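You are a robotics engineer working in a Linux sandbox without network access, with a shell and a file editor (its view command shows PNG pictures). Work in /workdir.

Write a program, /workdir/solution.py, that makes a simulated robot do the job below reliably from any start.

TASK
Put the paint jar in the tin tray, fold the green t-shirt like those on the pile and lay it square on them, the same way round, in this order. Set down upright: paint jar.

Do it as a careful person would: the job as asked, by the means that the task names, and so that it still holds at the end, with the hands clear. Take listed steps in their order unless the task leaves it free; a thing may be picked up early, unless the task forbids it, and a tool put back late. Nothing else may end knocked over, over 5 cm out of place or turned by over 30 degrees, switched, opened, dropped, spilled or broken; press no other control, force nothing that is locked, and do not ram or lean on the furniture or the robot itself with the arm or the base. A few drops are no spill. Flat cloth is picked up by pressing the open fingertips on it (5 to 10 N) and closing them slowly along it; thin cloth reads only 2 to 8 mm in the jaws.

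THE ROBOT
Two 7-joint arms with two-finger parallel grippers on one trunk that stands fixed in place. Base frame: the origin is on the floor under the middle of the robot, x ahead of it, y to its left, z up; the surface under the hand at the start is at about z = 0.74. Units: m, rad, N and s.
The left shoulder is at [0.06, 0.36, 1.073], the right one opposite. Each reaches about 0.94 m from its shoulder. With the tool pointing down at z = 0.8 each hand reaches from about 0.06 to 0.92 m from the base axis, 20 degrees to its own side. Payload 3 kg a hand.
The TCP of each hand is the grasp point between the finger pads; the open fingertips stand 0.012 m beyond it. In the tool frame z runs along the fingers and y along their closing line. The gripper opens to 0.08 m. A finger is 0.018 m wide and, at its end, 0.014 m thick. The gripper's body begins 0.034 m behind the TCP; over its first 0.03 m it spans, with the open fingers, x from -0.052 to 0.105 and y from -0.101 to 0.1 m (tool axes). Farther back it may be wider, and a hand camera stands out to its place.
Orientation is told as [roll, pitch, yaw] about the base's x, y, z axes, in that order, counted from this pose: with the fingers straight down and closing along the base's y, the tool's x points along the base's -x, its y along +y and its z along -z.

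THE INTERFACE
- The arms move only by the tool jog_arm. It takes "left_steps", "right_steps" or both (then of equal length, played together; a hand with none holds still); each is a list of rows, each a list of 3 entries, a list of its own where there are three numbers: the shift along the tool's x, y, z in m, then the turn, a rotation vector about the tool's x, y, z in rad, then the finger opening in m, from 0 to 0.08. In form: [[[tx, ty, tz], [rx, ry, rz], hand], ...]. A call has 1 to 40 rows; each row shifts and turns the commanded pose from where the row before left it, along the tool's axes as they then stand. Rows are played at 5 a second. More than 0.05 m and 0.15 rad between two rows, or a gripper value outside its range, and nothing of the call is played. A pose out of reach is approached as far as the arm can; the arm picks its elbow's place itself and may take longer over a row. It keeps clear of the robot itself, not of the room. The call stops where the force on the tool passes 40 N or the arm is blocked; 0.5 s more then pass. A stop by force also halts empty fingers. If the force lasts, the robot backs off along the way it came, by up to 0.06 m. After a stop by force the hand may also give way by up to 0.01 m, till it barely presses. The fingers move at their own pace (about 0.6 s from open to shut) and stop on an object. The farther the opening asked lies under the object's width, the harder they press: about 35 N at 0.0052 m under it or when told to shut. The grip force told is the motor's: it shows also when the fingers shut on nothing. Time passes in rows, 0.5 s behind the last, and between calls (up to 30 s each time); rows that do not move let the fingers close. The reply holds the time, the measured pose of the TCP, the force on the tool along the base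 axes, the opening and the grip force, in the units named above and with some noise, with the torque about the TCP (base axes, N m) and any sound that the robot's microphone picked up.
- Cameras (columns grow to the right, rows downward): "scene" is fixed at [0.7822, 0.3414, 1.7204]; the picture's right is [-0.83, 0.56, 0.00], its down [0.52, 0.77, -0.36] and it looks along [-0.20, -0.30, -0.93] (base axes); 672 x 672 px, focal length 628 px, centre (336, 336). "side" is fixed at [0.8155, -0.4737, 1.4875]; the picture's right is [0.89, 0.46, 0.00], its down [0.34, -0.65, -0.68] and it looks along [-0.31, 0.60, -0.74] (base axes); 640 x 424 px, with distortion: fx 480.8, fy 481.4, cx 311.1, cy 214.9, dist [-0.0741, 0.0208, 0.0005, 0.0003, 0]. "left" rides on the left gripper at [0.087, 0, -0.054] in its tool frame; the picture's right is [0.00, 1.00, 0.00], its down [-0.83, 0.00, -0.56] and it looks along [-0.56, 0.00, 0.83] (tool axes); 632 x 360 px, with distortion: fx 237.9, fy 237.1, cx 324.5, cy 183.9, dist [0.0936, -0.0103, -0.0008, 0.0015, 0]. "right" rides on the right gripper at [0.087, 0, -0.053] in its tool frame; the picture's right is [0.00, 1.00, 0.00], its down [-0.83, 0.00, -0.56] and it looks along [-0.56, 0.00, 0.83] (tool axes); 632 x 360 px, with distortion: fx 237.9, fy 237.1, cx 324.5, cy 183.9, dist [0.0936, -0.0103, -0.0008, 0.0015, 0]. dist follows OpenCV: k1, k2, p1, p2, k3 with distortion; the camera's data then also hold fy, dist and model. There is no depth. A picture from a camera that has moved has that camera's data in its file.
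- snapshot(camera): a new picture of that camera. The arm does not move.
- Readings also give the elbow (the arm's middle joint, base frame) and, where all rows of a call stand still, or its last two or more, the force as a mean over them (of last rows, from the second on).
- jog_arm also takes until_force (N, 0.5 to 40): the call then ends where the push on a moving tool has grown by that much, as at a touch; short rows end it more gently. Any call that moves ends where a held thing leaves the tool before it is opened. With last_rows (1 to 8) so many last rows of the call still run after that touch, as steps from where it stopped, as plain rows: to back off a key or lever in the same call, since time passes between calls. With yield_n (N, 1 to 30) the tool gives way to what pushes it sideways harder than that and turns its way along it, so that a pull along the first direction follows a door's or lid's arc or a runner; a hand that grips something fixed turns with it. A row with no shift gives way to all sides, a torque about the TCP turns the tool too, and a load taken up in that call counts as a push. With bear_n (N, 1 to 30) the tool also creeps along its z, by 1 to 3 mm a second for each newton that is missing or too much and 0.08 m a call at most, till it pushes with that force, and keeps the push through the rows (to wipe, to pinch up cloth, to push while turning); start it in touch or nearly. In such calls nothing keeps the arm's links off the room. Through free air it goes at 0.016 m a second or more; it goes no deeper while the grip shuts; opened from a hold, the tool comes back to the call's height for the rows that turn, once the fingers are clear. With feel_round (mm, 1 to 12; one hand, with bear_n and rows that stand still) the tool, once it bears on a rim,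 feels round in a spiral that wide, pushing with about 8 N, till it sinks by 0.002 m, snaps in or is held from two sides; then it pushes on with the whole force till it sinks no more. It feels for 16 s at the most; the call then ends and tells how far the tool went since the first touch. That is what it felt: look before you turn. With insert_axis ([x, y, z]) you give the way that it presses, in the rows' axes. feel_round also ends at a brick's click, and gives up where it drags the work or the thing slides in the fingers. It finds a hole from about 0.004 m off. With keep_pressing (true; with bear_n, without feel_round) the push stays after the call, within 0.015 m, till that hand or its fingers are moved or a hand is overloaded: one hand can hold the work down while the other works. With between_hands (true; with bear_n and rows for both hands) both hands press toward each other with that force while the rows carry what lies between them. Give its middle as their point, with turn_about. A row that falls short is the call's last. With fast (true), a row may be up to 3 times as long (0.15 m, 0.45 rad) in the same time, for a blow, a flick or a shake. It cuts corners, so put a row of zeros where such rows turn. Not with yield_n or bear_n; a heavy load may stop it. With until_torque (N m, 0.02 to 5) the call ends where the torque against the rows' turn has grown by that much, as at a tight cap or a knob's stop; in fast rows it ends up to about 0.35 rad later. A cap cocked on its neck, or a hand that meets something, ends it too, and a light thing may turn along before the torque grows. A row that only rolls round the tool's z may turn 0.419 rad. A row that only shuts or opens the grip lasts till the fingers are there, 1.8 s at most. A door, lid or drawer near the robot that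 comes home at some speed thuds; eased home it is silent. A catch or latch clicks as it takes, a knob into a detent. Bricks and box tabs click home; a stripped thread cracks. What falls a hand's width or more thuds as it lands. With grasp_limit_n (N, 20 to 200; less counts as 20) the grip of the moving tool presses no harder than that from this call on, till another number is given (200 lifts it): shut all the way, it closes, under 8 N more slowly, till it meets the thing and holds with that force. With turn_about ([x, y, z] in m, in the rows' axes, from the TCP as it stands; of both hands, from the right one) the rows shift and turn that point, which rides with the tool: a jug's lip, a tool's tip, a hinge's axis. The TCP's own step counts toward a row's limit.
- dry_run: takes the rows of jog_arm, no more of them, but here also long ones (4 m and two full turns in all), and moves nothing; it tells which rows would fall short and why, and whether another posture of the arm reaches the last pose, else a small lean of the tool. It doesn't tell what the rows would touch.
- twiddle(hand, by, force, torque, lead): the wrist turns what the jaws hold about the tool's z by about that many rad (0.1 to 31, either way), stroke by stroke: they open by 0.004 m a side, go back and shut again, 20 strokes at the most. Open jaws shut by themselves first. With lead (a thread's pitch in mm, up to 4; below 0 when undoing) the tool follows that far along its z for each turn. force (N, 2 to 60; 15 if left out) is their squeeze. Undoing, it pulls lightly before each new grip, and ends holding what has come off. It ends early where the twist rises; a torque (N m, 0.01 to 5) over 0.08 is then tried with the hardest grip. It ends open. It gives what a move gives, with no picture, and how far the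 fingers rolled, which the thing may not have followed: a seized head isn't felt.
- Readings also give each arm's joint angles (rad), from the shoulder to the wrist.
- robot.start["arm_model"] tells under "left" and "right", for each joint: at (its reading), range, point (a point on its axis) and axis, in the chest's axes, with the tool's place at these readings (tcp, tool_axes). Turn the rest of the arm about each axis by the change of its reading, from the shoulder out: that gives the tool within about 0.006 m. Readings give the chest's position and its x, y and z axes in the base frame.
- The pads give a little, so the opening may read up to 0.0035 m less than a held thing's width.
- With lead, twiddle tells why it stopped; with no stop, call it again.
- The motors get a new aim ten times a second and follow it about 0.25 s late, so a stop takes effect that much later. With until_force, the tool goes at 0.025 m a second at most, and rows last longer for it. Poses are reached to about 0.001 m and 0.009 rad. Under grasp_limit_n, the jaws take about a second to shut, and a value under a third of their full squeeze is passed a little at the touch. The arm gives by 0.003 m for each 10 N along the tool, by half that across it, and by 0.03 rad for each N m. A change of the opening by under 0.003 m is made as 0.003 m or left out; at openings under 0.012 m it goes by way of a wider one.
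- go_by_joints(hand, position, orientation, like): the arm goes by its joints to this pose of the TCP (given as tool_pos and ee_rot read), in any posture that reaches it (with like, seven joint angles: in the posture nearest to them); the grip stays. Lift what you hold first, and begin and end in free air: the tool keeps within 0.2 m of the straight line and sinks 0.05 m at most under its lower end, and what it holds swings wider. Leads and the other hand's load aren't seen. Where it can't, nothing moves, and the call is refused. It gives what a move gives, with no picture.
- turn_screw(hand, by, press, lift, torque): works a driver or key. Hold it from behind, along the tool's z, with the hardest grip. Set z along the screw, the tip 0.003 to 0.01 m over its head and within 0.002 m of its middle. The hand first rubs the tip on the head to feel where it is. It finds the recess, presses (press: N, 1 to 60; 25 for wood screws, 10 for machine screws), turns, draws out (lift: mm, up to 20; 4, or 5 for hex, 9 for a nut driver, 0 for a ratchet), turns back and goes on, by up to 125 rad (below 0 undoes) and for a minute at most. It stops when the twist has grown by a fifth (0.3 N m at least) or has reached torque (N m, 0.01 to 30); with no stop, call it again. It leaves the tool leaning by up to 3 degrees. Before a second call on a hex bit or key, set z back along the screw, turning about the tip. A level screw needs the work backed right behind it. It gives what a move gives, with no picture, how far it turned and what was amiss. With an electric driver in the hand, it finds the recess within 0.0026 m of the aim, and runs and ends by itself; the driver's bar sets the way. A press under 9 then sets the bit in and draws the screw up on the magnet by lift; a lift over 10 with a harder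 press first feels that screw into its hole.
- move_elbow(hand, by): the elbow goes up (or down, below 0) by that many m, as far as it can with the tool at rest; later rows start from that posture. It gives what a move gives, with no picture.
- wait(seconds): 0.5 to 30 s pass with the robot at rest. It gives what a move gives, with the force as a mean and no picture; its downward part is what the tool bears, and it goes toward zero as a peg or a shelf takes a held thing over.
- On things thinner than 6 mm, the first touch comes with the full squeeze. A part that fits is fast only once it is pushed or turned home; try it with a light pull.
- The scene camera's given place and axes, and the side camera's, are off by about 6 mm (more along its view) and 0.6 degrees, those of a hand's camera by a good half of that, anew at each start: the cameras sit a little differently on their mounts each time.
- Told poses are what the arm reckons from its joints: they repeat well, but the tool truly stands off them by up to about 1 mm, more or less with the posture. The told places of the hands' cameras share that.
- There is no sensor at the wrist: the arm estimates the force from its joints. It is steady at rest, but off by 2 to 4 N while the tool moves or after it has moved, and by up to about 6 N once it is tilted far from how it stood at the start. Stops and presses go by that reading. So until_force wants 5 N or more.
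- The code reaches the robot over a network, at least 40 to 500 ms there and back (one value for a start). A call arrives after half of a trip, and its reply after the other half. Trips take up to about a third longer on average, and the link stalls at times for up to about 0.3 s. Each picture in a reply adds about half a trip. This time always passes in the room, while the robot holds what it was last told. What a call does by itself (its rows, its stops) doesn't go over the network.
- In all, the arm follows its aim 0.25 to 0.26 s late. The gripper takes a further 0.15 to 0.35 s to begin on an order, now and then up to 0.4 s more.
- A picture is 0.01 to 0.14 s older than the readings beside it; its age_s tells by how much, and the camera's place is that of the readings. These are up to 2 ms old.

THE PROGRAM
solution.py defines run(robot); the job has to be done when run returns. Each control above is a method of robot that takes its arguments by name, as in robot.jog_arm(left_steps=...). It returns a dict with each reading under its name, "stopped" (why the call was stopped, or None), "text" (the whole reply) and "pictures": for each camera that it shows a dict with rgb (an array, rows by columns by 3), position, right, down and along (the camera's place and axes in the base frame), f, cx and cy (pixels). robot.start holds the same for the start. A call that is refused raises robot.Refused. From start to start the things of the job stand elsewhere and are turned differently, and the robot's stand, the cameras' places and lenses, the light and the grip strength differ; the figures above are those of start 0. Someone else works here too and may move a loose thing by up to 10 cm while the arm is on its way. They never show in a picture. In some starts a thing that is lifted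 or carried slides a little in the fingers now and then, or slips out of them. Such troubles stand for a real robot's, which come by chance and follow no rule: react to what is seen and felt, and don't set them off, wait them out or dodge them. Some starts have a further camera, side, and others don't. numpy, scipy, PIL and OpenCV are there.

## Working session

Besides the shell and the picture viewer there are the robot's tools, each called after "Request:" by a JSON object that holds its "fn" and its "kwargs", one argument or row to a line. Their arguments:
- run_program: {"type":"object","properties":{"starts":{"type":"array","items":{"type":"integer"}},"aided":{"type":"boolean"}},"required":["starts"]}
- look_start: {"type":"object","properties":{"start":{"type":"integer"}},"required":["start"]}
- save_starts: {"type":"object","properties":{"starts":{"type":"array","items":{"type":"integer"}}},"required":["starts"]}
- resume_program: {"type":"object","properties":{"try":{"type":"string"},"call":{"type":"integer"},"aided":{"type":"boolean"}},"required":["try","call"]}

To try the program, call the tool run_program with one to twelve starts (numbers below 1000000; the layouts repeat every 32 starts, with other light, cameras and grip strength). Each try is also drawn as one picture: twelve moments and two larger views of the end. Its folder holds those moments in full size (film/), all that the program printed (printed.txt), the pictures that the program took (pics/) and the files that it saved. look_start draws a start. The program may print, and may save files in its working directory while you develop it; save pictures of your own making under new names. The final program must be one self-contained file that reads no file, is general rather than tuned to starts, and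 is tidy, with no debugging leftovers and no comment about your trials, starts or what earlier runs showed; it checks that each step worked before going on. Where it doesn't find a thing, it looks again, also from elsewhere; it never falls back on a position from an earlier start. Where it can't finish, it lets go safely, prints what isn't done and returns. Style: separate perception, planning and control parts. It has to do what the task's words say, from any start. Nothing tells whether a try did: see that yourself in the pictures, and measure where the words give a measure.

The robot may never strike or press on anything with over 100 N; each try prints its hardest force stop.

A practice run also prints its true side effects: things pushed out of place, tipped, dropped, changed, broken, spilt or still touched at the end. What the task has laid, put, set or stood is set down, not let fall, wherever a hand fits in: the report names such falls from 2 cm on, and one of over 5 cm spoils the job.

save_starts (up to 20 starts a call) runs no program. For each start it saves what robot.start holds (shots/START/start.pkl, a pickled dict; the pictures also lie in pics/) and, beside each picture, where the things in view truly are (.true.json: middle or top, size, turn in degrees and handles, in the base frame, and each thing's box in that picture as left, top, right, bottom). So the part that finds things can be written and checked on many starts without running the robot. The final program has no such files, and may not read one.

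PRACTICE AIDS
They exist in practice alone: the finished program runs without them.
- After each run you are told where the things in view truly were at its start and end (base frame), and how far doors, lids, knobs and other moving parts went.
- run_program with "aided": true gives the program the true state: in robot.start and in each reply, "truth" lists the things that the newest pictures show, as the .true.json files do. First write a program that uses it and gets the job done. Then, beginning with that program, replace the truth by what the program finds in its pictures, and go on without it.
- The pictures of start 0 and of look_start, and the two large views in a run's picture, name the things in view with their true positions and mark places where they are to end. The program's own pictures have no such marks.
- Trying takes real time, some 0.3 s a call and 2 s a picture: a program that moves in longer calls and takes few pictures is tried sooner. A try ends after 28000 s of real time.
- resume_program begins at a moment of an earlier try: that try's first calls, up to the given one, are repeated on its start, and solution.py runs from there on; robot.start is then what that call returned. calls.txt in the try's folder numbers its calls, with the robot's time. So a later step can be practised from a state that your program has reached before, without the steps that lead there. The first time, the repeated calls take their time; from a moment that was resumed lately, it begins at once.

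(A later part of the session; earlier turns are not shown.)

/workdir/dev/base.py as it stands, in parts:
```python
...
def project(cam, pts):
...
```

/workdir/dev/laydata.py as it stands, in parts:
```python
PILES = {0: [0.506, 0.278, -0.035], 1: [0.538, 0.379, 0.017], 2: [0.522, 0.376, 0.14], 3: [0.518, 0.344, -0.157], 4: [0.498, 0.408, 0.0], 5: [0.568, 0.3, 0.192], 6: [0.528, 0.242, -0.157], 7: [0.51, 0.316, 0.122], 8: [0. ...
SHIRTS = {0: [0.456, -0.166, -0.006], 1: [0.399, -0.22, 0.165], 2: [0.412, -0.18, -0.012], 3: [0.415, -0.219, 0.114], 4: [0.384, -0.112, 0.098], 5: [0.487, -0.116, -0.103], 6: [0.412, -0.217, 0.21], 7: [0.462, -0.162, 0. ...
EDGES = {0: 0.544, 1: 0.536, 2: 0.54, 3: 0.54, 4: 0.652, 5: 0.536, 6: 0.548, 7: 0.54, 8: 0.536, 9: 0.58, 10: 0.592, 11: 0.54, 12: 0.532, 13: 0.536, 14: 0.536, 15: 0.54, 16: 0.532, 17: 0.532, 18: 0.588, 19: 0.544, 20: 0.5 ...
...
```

View /workdir/tmp/a.png

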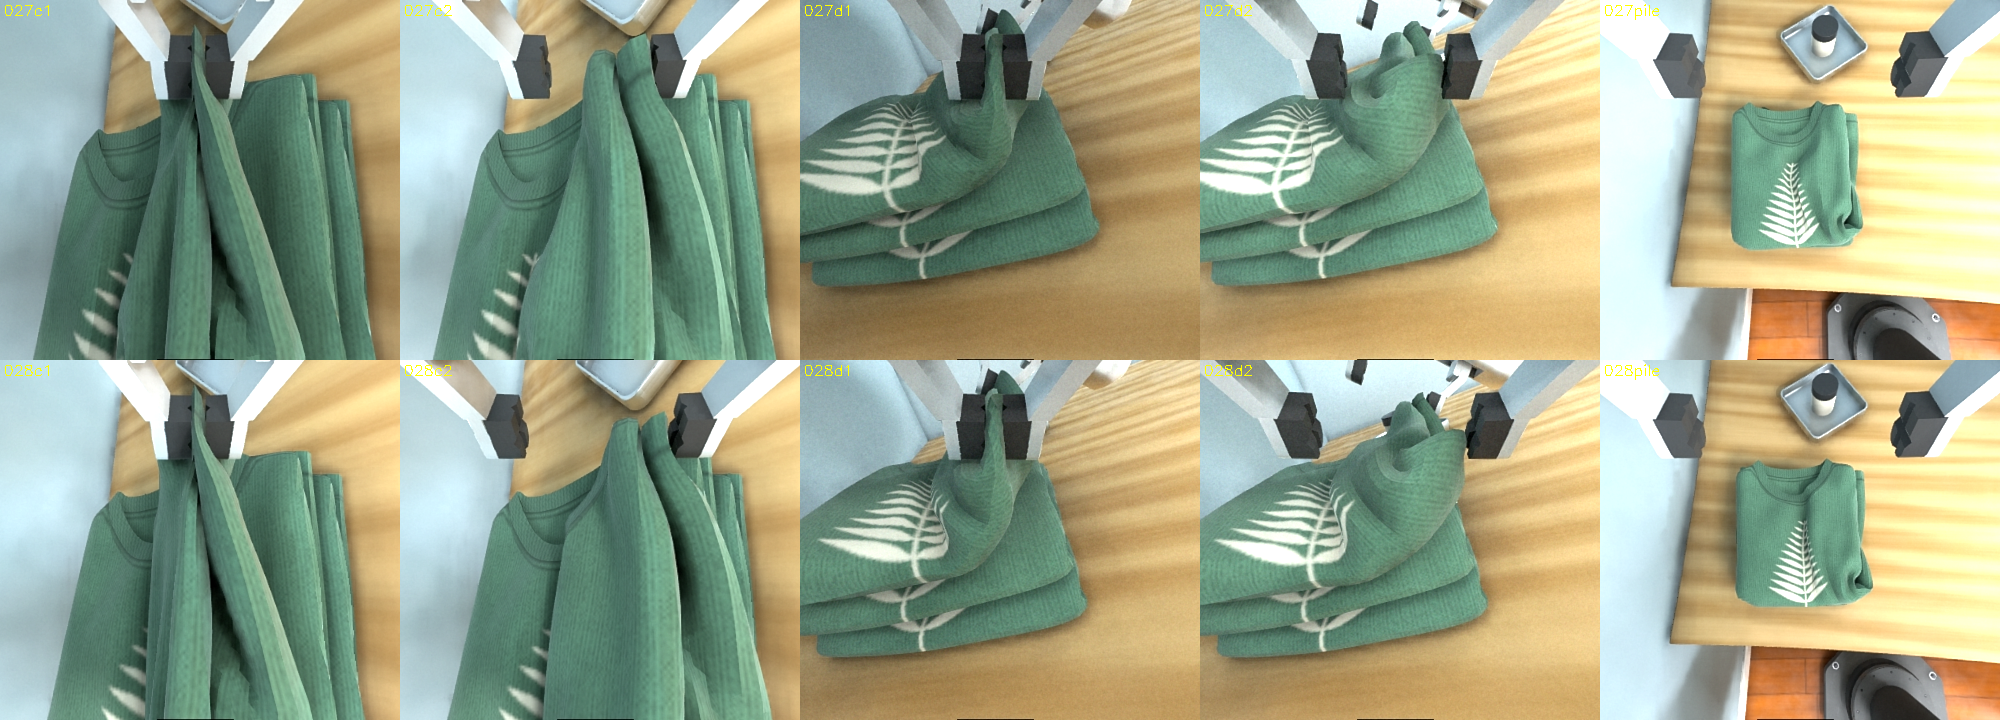

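```bash
cd /workdir; cat dev/truth.py | head -30; cat > tmp/chroma.py <<'EOF'
import sys,glob,pickle,json,numpy as np,cv2
sys.path.insert(0,'dev')
from base import project
from laydata import *
def samp(p,pts):
    uv=project(p,np.array(pts,float)); ok=np.isfinite(uv).all(1); uv=uv[ok]
    h,w=p['rgb'].shape[:2]; uv=uv[(uv[:,0]>2)&(uv[:,0]<w-3)&(uv[:,1]>2)&(uv[:,1]<h-(100 if w==632 else 3))].round().astype(int)
    if len(uv)<0.6*len(pts): return None
    return np.median(p['rgb'][uv[:,1],uv[:,0]].astype(float)+4,0)
rows={}
for d in sorted(glob.glob('shots/*')):
    n=int(d.split('/')[1]); s=pickle.load(open(d+'/start.pkl','rb'))
    T=sum([json.load(open(f)) if isinstance(json.load(open(f)),list) else json.load(open(f)).get('things',[]) for f in glob.glob(d+'/pics/*.true.json')],[])
    g=lambda nm,k:[t[k] for t in T if t['name']==nm and k in t]
    jar=np.array(g('paint jar','centre')[0]); tray=np.array(g('tin tray','top')[0]); pile=np.array([*PILES[n%32][:2],0.782]); sh=np.array([*SHIRTS[n%32][:2],0.742])
    grid=lambda c,r:[c+[a,b,0] for a in np.linspace(-r,r,7) for b in np.linspace(-r,r,7)]
    for cam,p in s['pictures'].items():
        ring=[np.array([*jar[:2],0.74])+0.09*np.array([np.cos(a),np.sin(a),0]) for a in np.linspace(0,6.3,40)]
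        w=samp(p,ring)
        if w is None or w[0]<w[2]*1.1: continue
        f=lambda c:np.array([np.log(c[1]/c[0]),np.log(c[2]/c[1]),np.log(c.sum())])
        rows.setdefault((cam,'wood'),[]).append(f(w))
        for nm,pts in dict(lid=grid(jar+[0,0,0.024],0.008),tray=grid(tray,0.035),pile=grid(pile+[0.05,0,0],0.04),shirt=grid(sh+[0.35,0,0],0.06),wall=grid(np.array([0.7,EDGES[n%32]+0.03,0.8]),0.01)).items():
            c=samp(p,pts)
            if c is not None: rows.setdefault((cam,nm),[]).append(f(c)-f(w))
for k in sorted(rows):
    a=np.array(rows[k]); print(k,len(a),*[np.percentile(a[:,i],[0,10,50,90,100]).round(2) for i in range(3)])
EOF
python3 tmp/chroma.py
```

```text
import json, numpy as np
def things(n):
    T=[]
    for c in ('scene','side','left','right'):
        try: T+=json.load(open(f'/workdir/shots/{n}/pics/000_{c}.true.json'))['things']
        except FileNotFoundError: pass
    return T
def shirt(n):
    sh=[t for t in things(n) if t['name']=='green t-shirt'][0]; c=np.array(sh['own_corners']); o=(c[0]+c[1])/2; d=(c[2]+c[3])/2-o
    return o[:2], np.arctan2(d[1],d[0])
def pile(n):
    p=max([t for t in things(n) if t['name']=='folded green t-shirt'],key=lambda t:t['centre'][2])
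    return np.array(p['centre'][:2]), np.radians(p['yaw']+90)
def jar(n): return np.array([t for t in things(n) if t['name']=='paint jar'][0]['centre'][:2])
def tray(n):
    t=[t for t in things(n) if t['name']=='tin tray' and 'top' in t][0]
    return np.array(t['top'][:2]), np.radians(t['yaw'])
('left', 'lid') 38 [0.15 0.26 0.29 0.3  0.32] [0.32 0.37 0.42 0.46 0.48] [-1.03 -0.95 -0.93 -0.86 -0.8 ]
('left', 'pile') 40 [0.36 0.49 0.52 0.55 0.6 ] [0.11 0.18 0.21 0.25 0.27] [-0.51 -0.47 -0.41 -0.33 -0.28]
('left', 'shirt') 26 [0.34 0.48 0.49 0.52 0.54] [0.13 0.17 0.23 0.26 0.28] [-0.3  -0.29 -0.26 -0.2  -0.13]
('left', 'tray') 31 [0.31 0.33 0.34 0.35 0.37] [0.35 0.42 0.45 0.48 0.49] [-0.21 -0.13 -0.09 -0.05 -0.03]
('left', 'wall') 36 [0.05 0.29 0.31 0.33 0.35] [0.32 0.38 0.41 0.44 0.46] [0.13 0.18 0.25 0.29 0.32]
('left', 'wood') 42 [-0.24 -0.22 -0.18 -0.15 -0.05] [-0.44 -0.43 -0.38 -0.31 -0.29] [5.58 5.75 5.86 6.03 6.5 ]
('right', 'lid') 34 [0.04 0.28 0.3  0.33 0.35] [0.06 0.4  0.44 0.48 0.49] [-1.01 -0.99 -0.92 -0.87 -0.07]
('right', 'shirt') 36 [0.5  0.53 0.54 0.57 0.58] [0.11 0.17 0.22 0.25 0.28] [-0.4  -0.36 -0.31 -0.26 -0.21]
('right', 'tray') 9 [0.3  0.32 0.33 0.34 0.35] [0.41 0.44 0.46 0.47 0.48] [-0.15 -0.13 -0.12 -0.    0.  ]
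('right', 'wood') 37 [-0.25 -0.23 -0.19 -0.16 -0.13] [-0.46 -0.44 -0.38 -0.33 -0.23] [5.5  5.66 5.78 5.94 6.01]
('scene', 'lid') 44 [-0.01  0.22  0.25  0.28  0.29] [-0.02  0.37  0.41  0.44  0.46] [-1.02 -0.99 -0.93 -0.83 -0.32]
('scene', 'pile') 44 [0.18 0.39 0.53 0.56 0.58] [0.1  0.18 0.21 0.29 0.39] [-0.57 -0.47 -0.41 -0.3   0.4 ]
('scene', 'shirt') 44 [0.5  0.52 0.53 0.56 0.57] [0.11 0.17 0.2  0.23 0.26] [-0.44 -0.39 -0.33 -0.28 -0.22]
('scene', 'tray') 44 [0.26 0.27 0.3  0.33 0.36] [0.35 0.4  0.43 0.46 0.48] [-0.14 -0.12 -0.07 -0.01  0.02]
('scene', 'wall') 23 [0.27 0.29 0.31 0.34 0.34] [0.36 0.37 0.4  0.43 0.44] [0.11 0.15 0.21 0.28 0.31]
('scene', 'wood') 44 [-0.29 -0.22 -0.19 -0.14 -0.13] [-0.48 -0.42 -0.38 -0.33 -0.26] [5.72 5.8  5.91 6.01 6.24]
('side', 'lid') 44 [0.04 0.25 0.28 0.31 0.34] [0.2  0.38 0.42 0.46 0.5 ] [-1.04 -1.01 -0.97 -0.9   0.18]
('side', 'pile') 44 [0.21 0.23 0.49 0.52 0.55] [0.14 0.2  0.25 0.39 0.44] [-0.44 -0.41 -0.33  0.38  0.66]
('side', 'shirt') 36 [0.5  0.51 0.54 0.55 0.56] [0.13 0.18 0.21 0.25 0.26] [-0.41 -0.37 -0.3  -0.26 -0.21]
('side', 'tray') 44 [0.28 0.3  0.33 0.35 0.36] [0.34 0.42 0.45 0.48 0.49] [-0.25 -0.19 -0.12 -0.05  0.04]
('side', 'wall') 44 [0.21 0.28 0.32 0.34 0.36] [0.32 0.39 0.42 0.45 0.47] [-0.58  0.16  0.22  0.32  0.8 ]
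('side', 'wood') 44 [-0.26 -0.23 -0.18 -0.15 -0.11] [-0.47 -0.43 -0.39 -0.33 -0.28] [5.51 5.6  5.8  5.93 6.16]
```

```bash
cd /workdir && ls && ls dev runs | head -150 && cat dev/base.py dev/cloth.py
```

```text
dev
mk.sh
pics
runs
shots
solution.py
start0
tmp
tools_montage.py
v.py
vc.py
vf.py
vg.py
vh.py
vz.py
dev:
base.py
cloth.py
common2.py
e1.py
e10.py
e11.py
e12.py
e13.py
e14.py
e15.py
e16.py
e17.py
e18.py
e19.py
e2.py
e20.py
e21.py
e22.py
e23.py
e3.py
e4.py
e5.py
e6.py
e7.py
e8.py
e9.py
edges_probe.py
front_probe.py
ids.py
laydata.py
layouts.py
mkids.py
right_probe.py
truth.py
turn.py
wall_probe.py

runs:
003_start0
004_start0
005_start22
005_start31
006_start13
006_start14
006_start17
006_start22
006_start25
006_start28
007_start13
007_start14
007_start17
007_start22
007_start25
007_start28
007_start31
007_start9
008_start10
008_start13
008_start14
008_start17
008_start20
008_start21
008_start22
008_start25
008_start28
008_start30
008_start31
008_start9
009_start1
009_start10
009_start14
009_start20
009_start21
009_start26
009_start30
009_start9
010_start14
010_start25
010_start9
011_start10
011_start14
011_start20
011_start21
011_start22
011_start30
011_start31
011_start9
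012_start9
013_start9
015_start105
015_start117
015_start137
015_start149
015_start181
015_start213
015_start245
015_start277
015_start41
015_start53
015_start73
015_start85
016_start105
016_start117
016_start137
016_start149
016_start181
016_start213
016_start245
016_start277
016_start41
016_start53
016_start73
016_start85
017_start105
017_start117
017_start137
017_start149
017_start181
017_start213
017_start245
017_start277
017_start41
017_start53
017_start73
017_start85
018_start9
019_start10
019_start12
019_start14
019_start19
019_start20
019_start21
019_start22
019_start3
019_start30
019_start6
019_start8
019_start9
020_start0
020_start15
020_start16
020_start2
020_start21
020_start22
020_start23
020_start26
020_start29
020_start3
020_start30
import time, pickle, json
import numpy as np, cv2
from scipy.spatial.transform import Rotation as Rot

R0 = np.diag([-1.0, 1.0, -1.0])
SIDES = ("left", "right")

def rot_from_rpy(rpy):
    return Rot.from_euler("xyz", rpy).as_matrix() @ R0

def tool_rot(yaw=0.0, pitch=0.0, roll=0.0):
    return rot_from_rpy([roll, pitch, yaw])

def project(cam, pts):
    d = np.asarray(pts, float) - cam["position"]
    z = d @ cam["along"]
    zz = np.where(z > 1e-3, z, np.nan)
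    x, y = d @ cam["right"] / zz, d @ cam["down"] / zz
    if cam.get("dist") is not None:
        k1, k2, p1, p2, k3 = cam["dist"]
        r2 = x * x + y * y
        g = 1 + r2 * (k1 + r2 * (k2 + r2 * k3))
        x, y = (x * g + 2 * p1 * x * y + p2 * (r2 + 2 * x * x), y * g + p1 * (r2 + 2 * y * y) + 2 * p2 * x * y)
        x = np.where(r2 < 3.0, x, np.nan)
    return np.stack([cam["f"] * x + cam["cx"], cam.get("fy", cam["f"]) * y + cam["cy"]], -1)

def ortho(cam, z, x0=0.2, x1=1.1, y0=-0.6, y1=0.6, res=0.0015):
    xs = np.arange(x1, x0, -res); ys = np.arange(y1, y0, -res)
    X, Y = np.meshgrid(xs, ys, indexing="ij")
    uv = np.nan_to_num(project(cam, np.stack([X, Y, np.full_like(X, z)], -1)), nan=-10).astype(np.float32)
    return cv2.remap(cam["rgb"], uv[..., 0], uv[..., 1], cv2.INTER_LINEAR)

class Ctl:
    def __init__(s, robot):
        s.r = robot; s.last = robot.start; s.n = 0
        s.grip = {h: (0.08 if s.last[h + "_width"] > 0.07 else (0.0 if s.last[h+"_finger_force"]>5 else s.last[h+"_width"])) for h in SIDES}
        s.t0 = time.time()
    def pose(s, h):
        return np.array(s.last[h + "_tool_pos"], float), rot_from_rpy(s.last[h + "_ee_rot"])
    def say(s, tag):
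        l = s.last
        print(f"[{tag}] t={l['clock']:.1f} real={time.time()-s.t0:.0f} stop={l['stopped']}")
        for h in SIDES:
            print("    ", h, l[h+"_tool_pos"], l[h+"_ee_rot"], "F", l[h+"_wrist_force"], "w", l[h+"_width"], l[h+"_finger_force"])
    def play(s, paths, **kw):
        """paths: hand -> list of (p, R, grip) absolute rows."""
        n = max(len(v) for v in paths.values())
        rows = {}
        for h, path in paths.items():
            p, R = s.pose(h); out = []
            path = list(path) + [path[-1]] * (n - len(path))
            for q, Q, g in path:
                out.append([(R.T @ (q - p)).tolist(), Rot.from_matrix(R.T @ Q).as_rotvec().tolist(), float(g)])
                p, R = q, Q
            rows[h] = out; s.grip[h] = path[-1][2]
        for i in range(0, n, 40):
            s.last = s.r.jog_arm(**{h + "_steps": v[i:i + 40] for h, v in rows.items()}, **kw)
            if s.last["stopped"]:
                print("STOP", s.last["clock"], s.last["stopped"][:90], [(s.last[h + "_tool_pos"]) for h in rows])
                break
            for h, path in paths.items():
                if i + 40 >= n and "bear_n" not in kw and np.linalg.norm(s.pose(h)[0] - path[-1][0]) > 0.005: print("SHORT", h, s.last["clock"], (path[-1][0] - s.pose(h)[0]).round(3), np.round(s.last[h + "_joint angles"], 1))
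        return s.last
    def through(s, goals, step=0.04, turn=0.13, **kw):
        """goals: hand -> list of (p, R|None, grip|None) waypoints, equal length."""
        cur = {h: (*s.pose(h), s.grip[h]) for h in goals}
        paths = {h: [] for h in goals}
        for k in range(max(len(v) for v in goals.values())):
            nxt = {}; n = 1
            for h, v in goals.items():
                w = tuple(v[min(k, len(v) - 1)]) + (None, None)
                p, R, g = cur[h]
                q = p if w[0] is None else np.array(w[0], float); Q = R if w[1] is None else w[1]; G = g if w[2] is None else w[2]
                rv = Rot.from_matrix(R.T @ Q).as_rotvec()
                nxt[h] = (q, Q, G, rv)
                n = max(n, int(np.ceil(np.linalg.norm(q - p) / step)), int(np.ceil(np.linalg.norm(rv) / turn)))
            for h in goals:
                p, R, g = cur[h]; q, Q, G, rv = nxt[h]
                for i in range(1, n + 1):
                    t = i / n
                    paths[h].append((p + t * (q - p), R @ Rot.from_rotvec(rv * t).as_matrix(), G))
                cur[h] = (q, Q, G)
        return s.play(paths, **kw)
    def go(s, h, *wps, **kw):
        return s.through({h: list(wps)}, **kw)
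    def snap(s, cam, name=None):
        r = s.r.snapshot(camera=cam)
        pic = r["pictures"][cam]
        if name:
            cv2.imwrite(f"{name}.png", pic["rgb"][..., ::-1])
            pickle.dump((pic, r.get("truth")), open(f"{name}.pkl", "wb"))
        s.truth = r.get("truth")
        return pic

ZT = 0.752
def unit(a): return np.array([np.cos(a), np.sin(a), 0.0])
UP = np.array([0, 0, 1.0])

class Frame:
    def __init__(s, o, yaw):
        s.o = np.array([o[0], o[1], 0.0]); s.yaw = yaw; s.u = unit(yaw); s.v = unit(yaw + np.pi / 2)
    def at(s, u, v, z=0.0):
        return s.o + u * s.u + v * s.v + z * UP

def truth_frame(truth):
    t = [t for t in truth if t["name"] == "green t-shirt"][0]
    c = np.array(t["own_corners"])
    o = (c[0] + c[1]) / 2; d = (c[2] + c[3]) / 2 - o
    return Frame(o, np.arctan2(d[1], d[0]))

def show(c, tag):
    t = [t for t in (c.truth or []) if t["name"] == "green t-shirt"]
    if t: print(tag, {k: t[0][k] for k in t[0] if k not in ("name", "box")})

def press(c, hands, n=7, rows=2):
    c.play({h: [(*c.pose(h), c.grip[h])] * rows for h in hands}, bear_n=n)

def close(c, shifts, n=7, rows=6):
    paths = {}
    for h, sh in shifts.items():
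        p, R = c.pose(h); w = c.grip[h]
        paths[h] = [(p + sh * t, R, w * (1 - t)) for t in np.linspace(0, 1, rows + 1)[1:]]
        paths[h] += [paths[h][-1]]
    c.play(paths, bear_n=n)

def arc(p0, p1, h, n):
    out = []
    for a in np.linspace(0, np.pi, n + 1)[1:]:
        t = (1 - np.cos(a)) / 2
        out.append(p0 + t * (p1 - p0) + UP * h * np.sin(a))
    return out

def close(c, shifts, n=7, rows=4):
    paths = {}
    for h, sh in shifts.items():
        p, R = c.pose(h); w = c.grip[h]
        ws = list(np.linspace(w, 0.01, rows)[1:]) + [0.0, 0.0, 0.0]
        ts = [1 - x / w for x in ws[:rows - 1]]
        ts = [0.6 * ts[0]] + [0.5 * (a + b) for a, b in zip(ts[:-1], ts[1:])] + [0.5 * (ts[-1] + 1), 0.95, 1.0]
        paths[h] = [(p + sh * t, R, x) for t, x in zip(ts, ws)]
    c.play(paths, bear_n=n)

def thing(truth, name, key="centre"):
    return [t for t in truth if t["name"] == name and key in t]

def jar_aided(c, truth):
    j = np.array(thing(truth, "paint jar")[0]["centre"])
    t = np.array(thing(truth, "tin tray", "top")[0]["top"])
    R = tool_rot(0)
    c.go("left", ([j[0], j[1], 0.85], R, 0.075), ([j[0], j[1], 0.772],), ([j[0], j[1], 0.772], R, 0.0), step=0.045)
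    c.go("left", ([j[0], j[1], 0.805],), ([t[0], t[1], 0.805],), ([t[0], t[1], 0.777],), step=0.03)
    c.go("left", ([t[0], t[1], 0.777], R, 0.07))
    c.go("left", ([t[0], t[1], 0.87],), ([0.55, 0.36, 1.0],))
```

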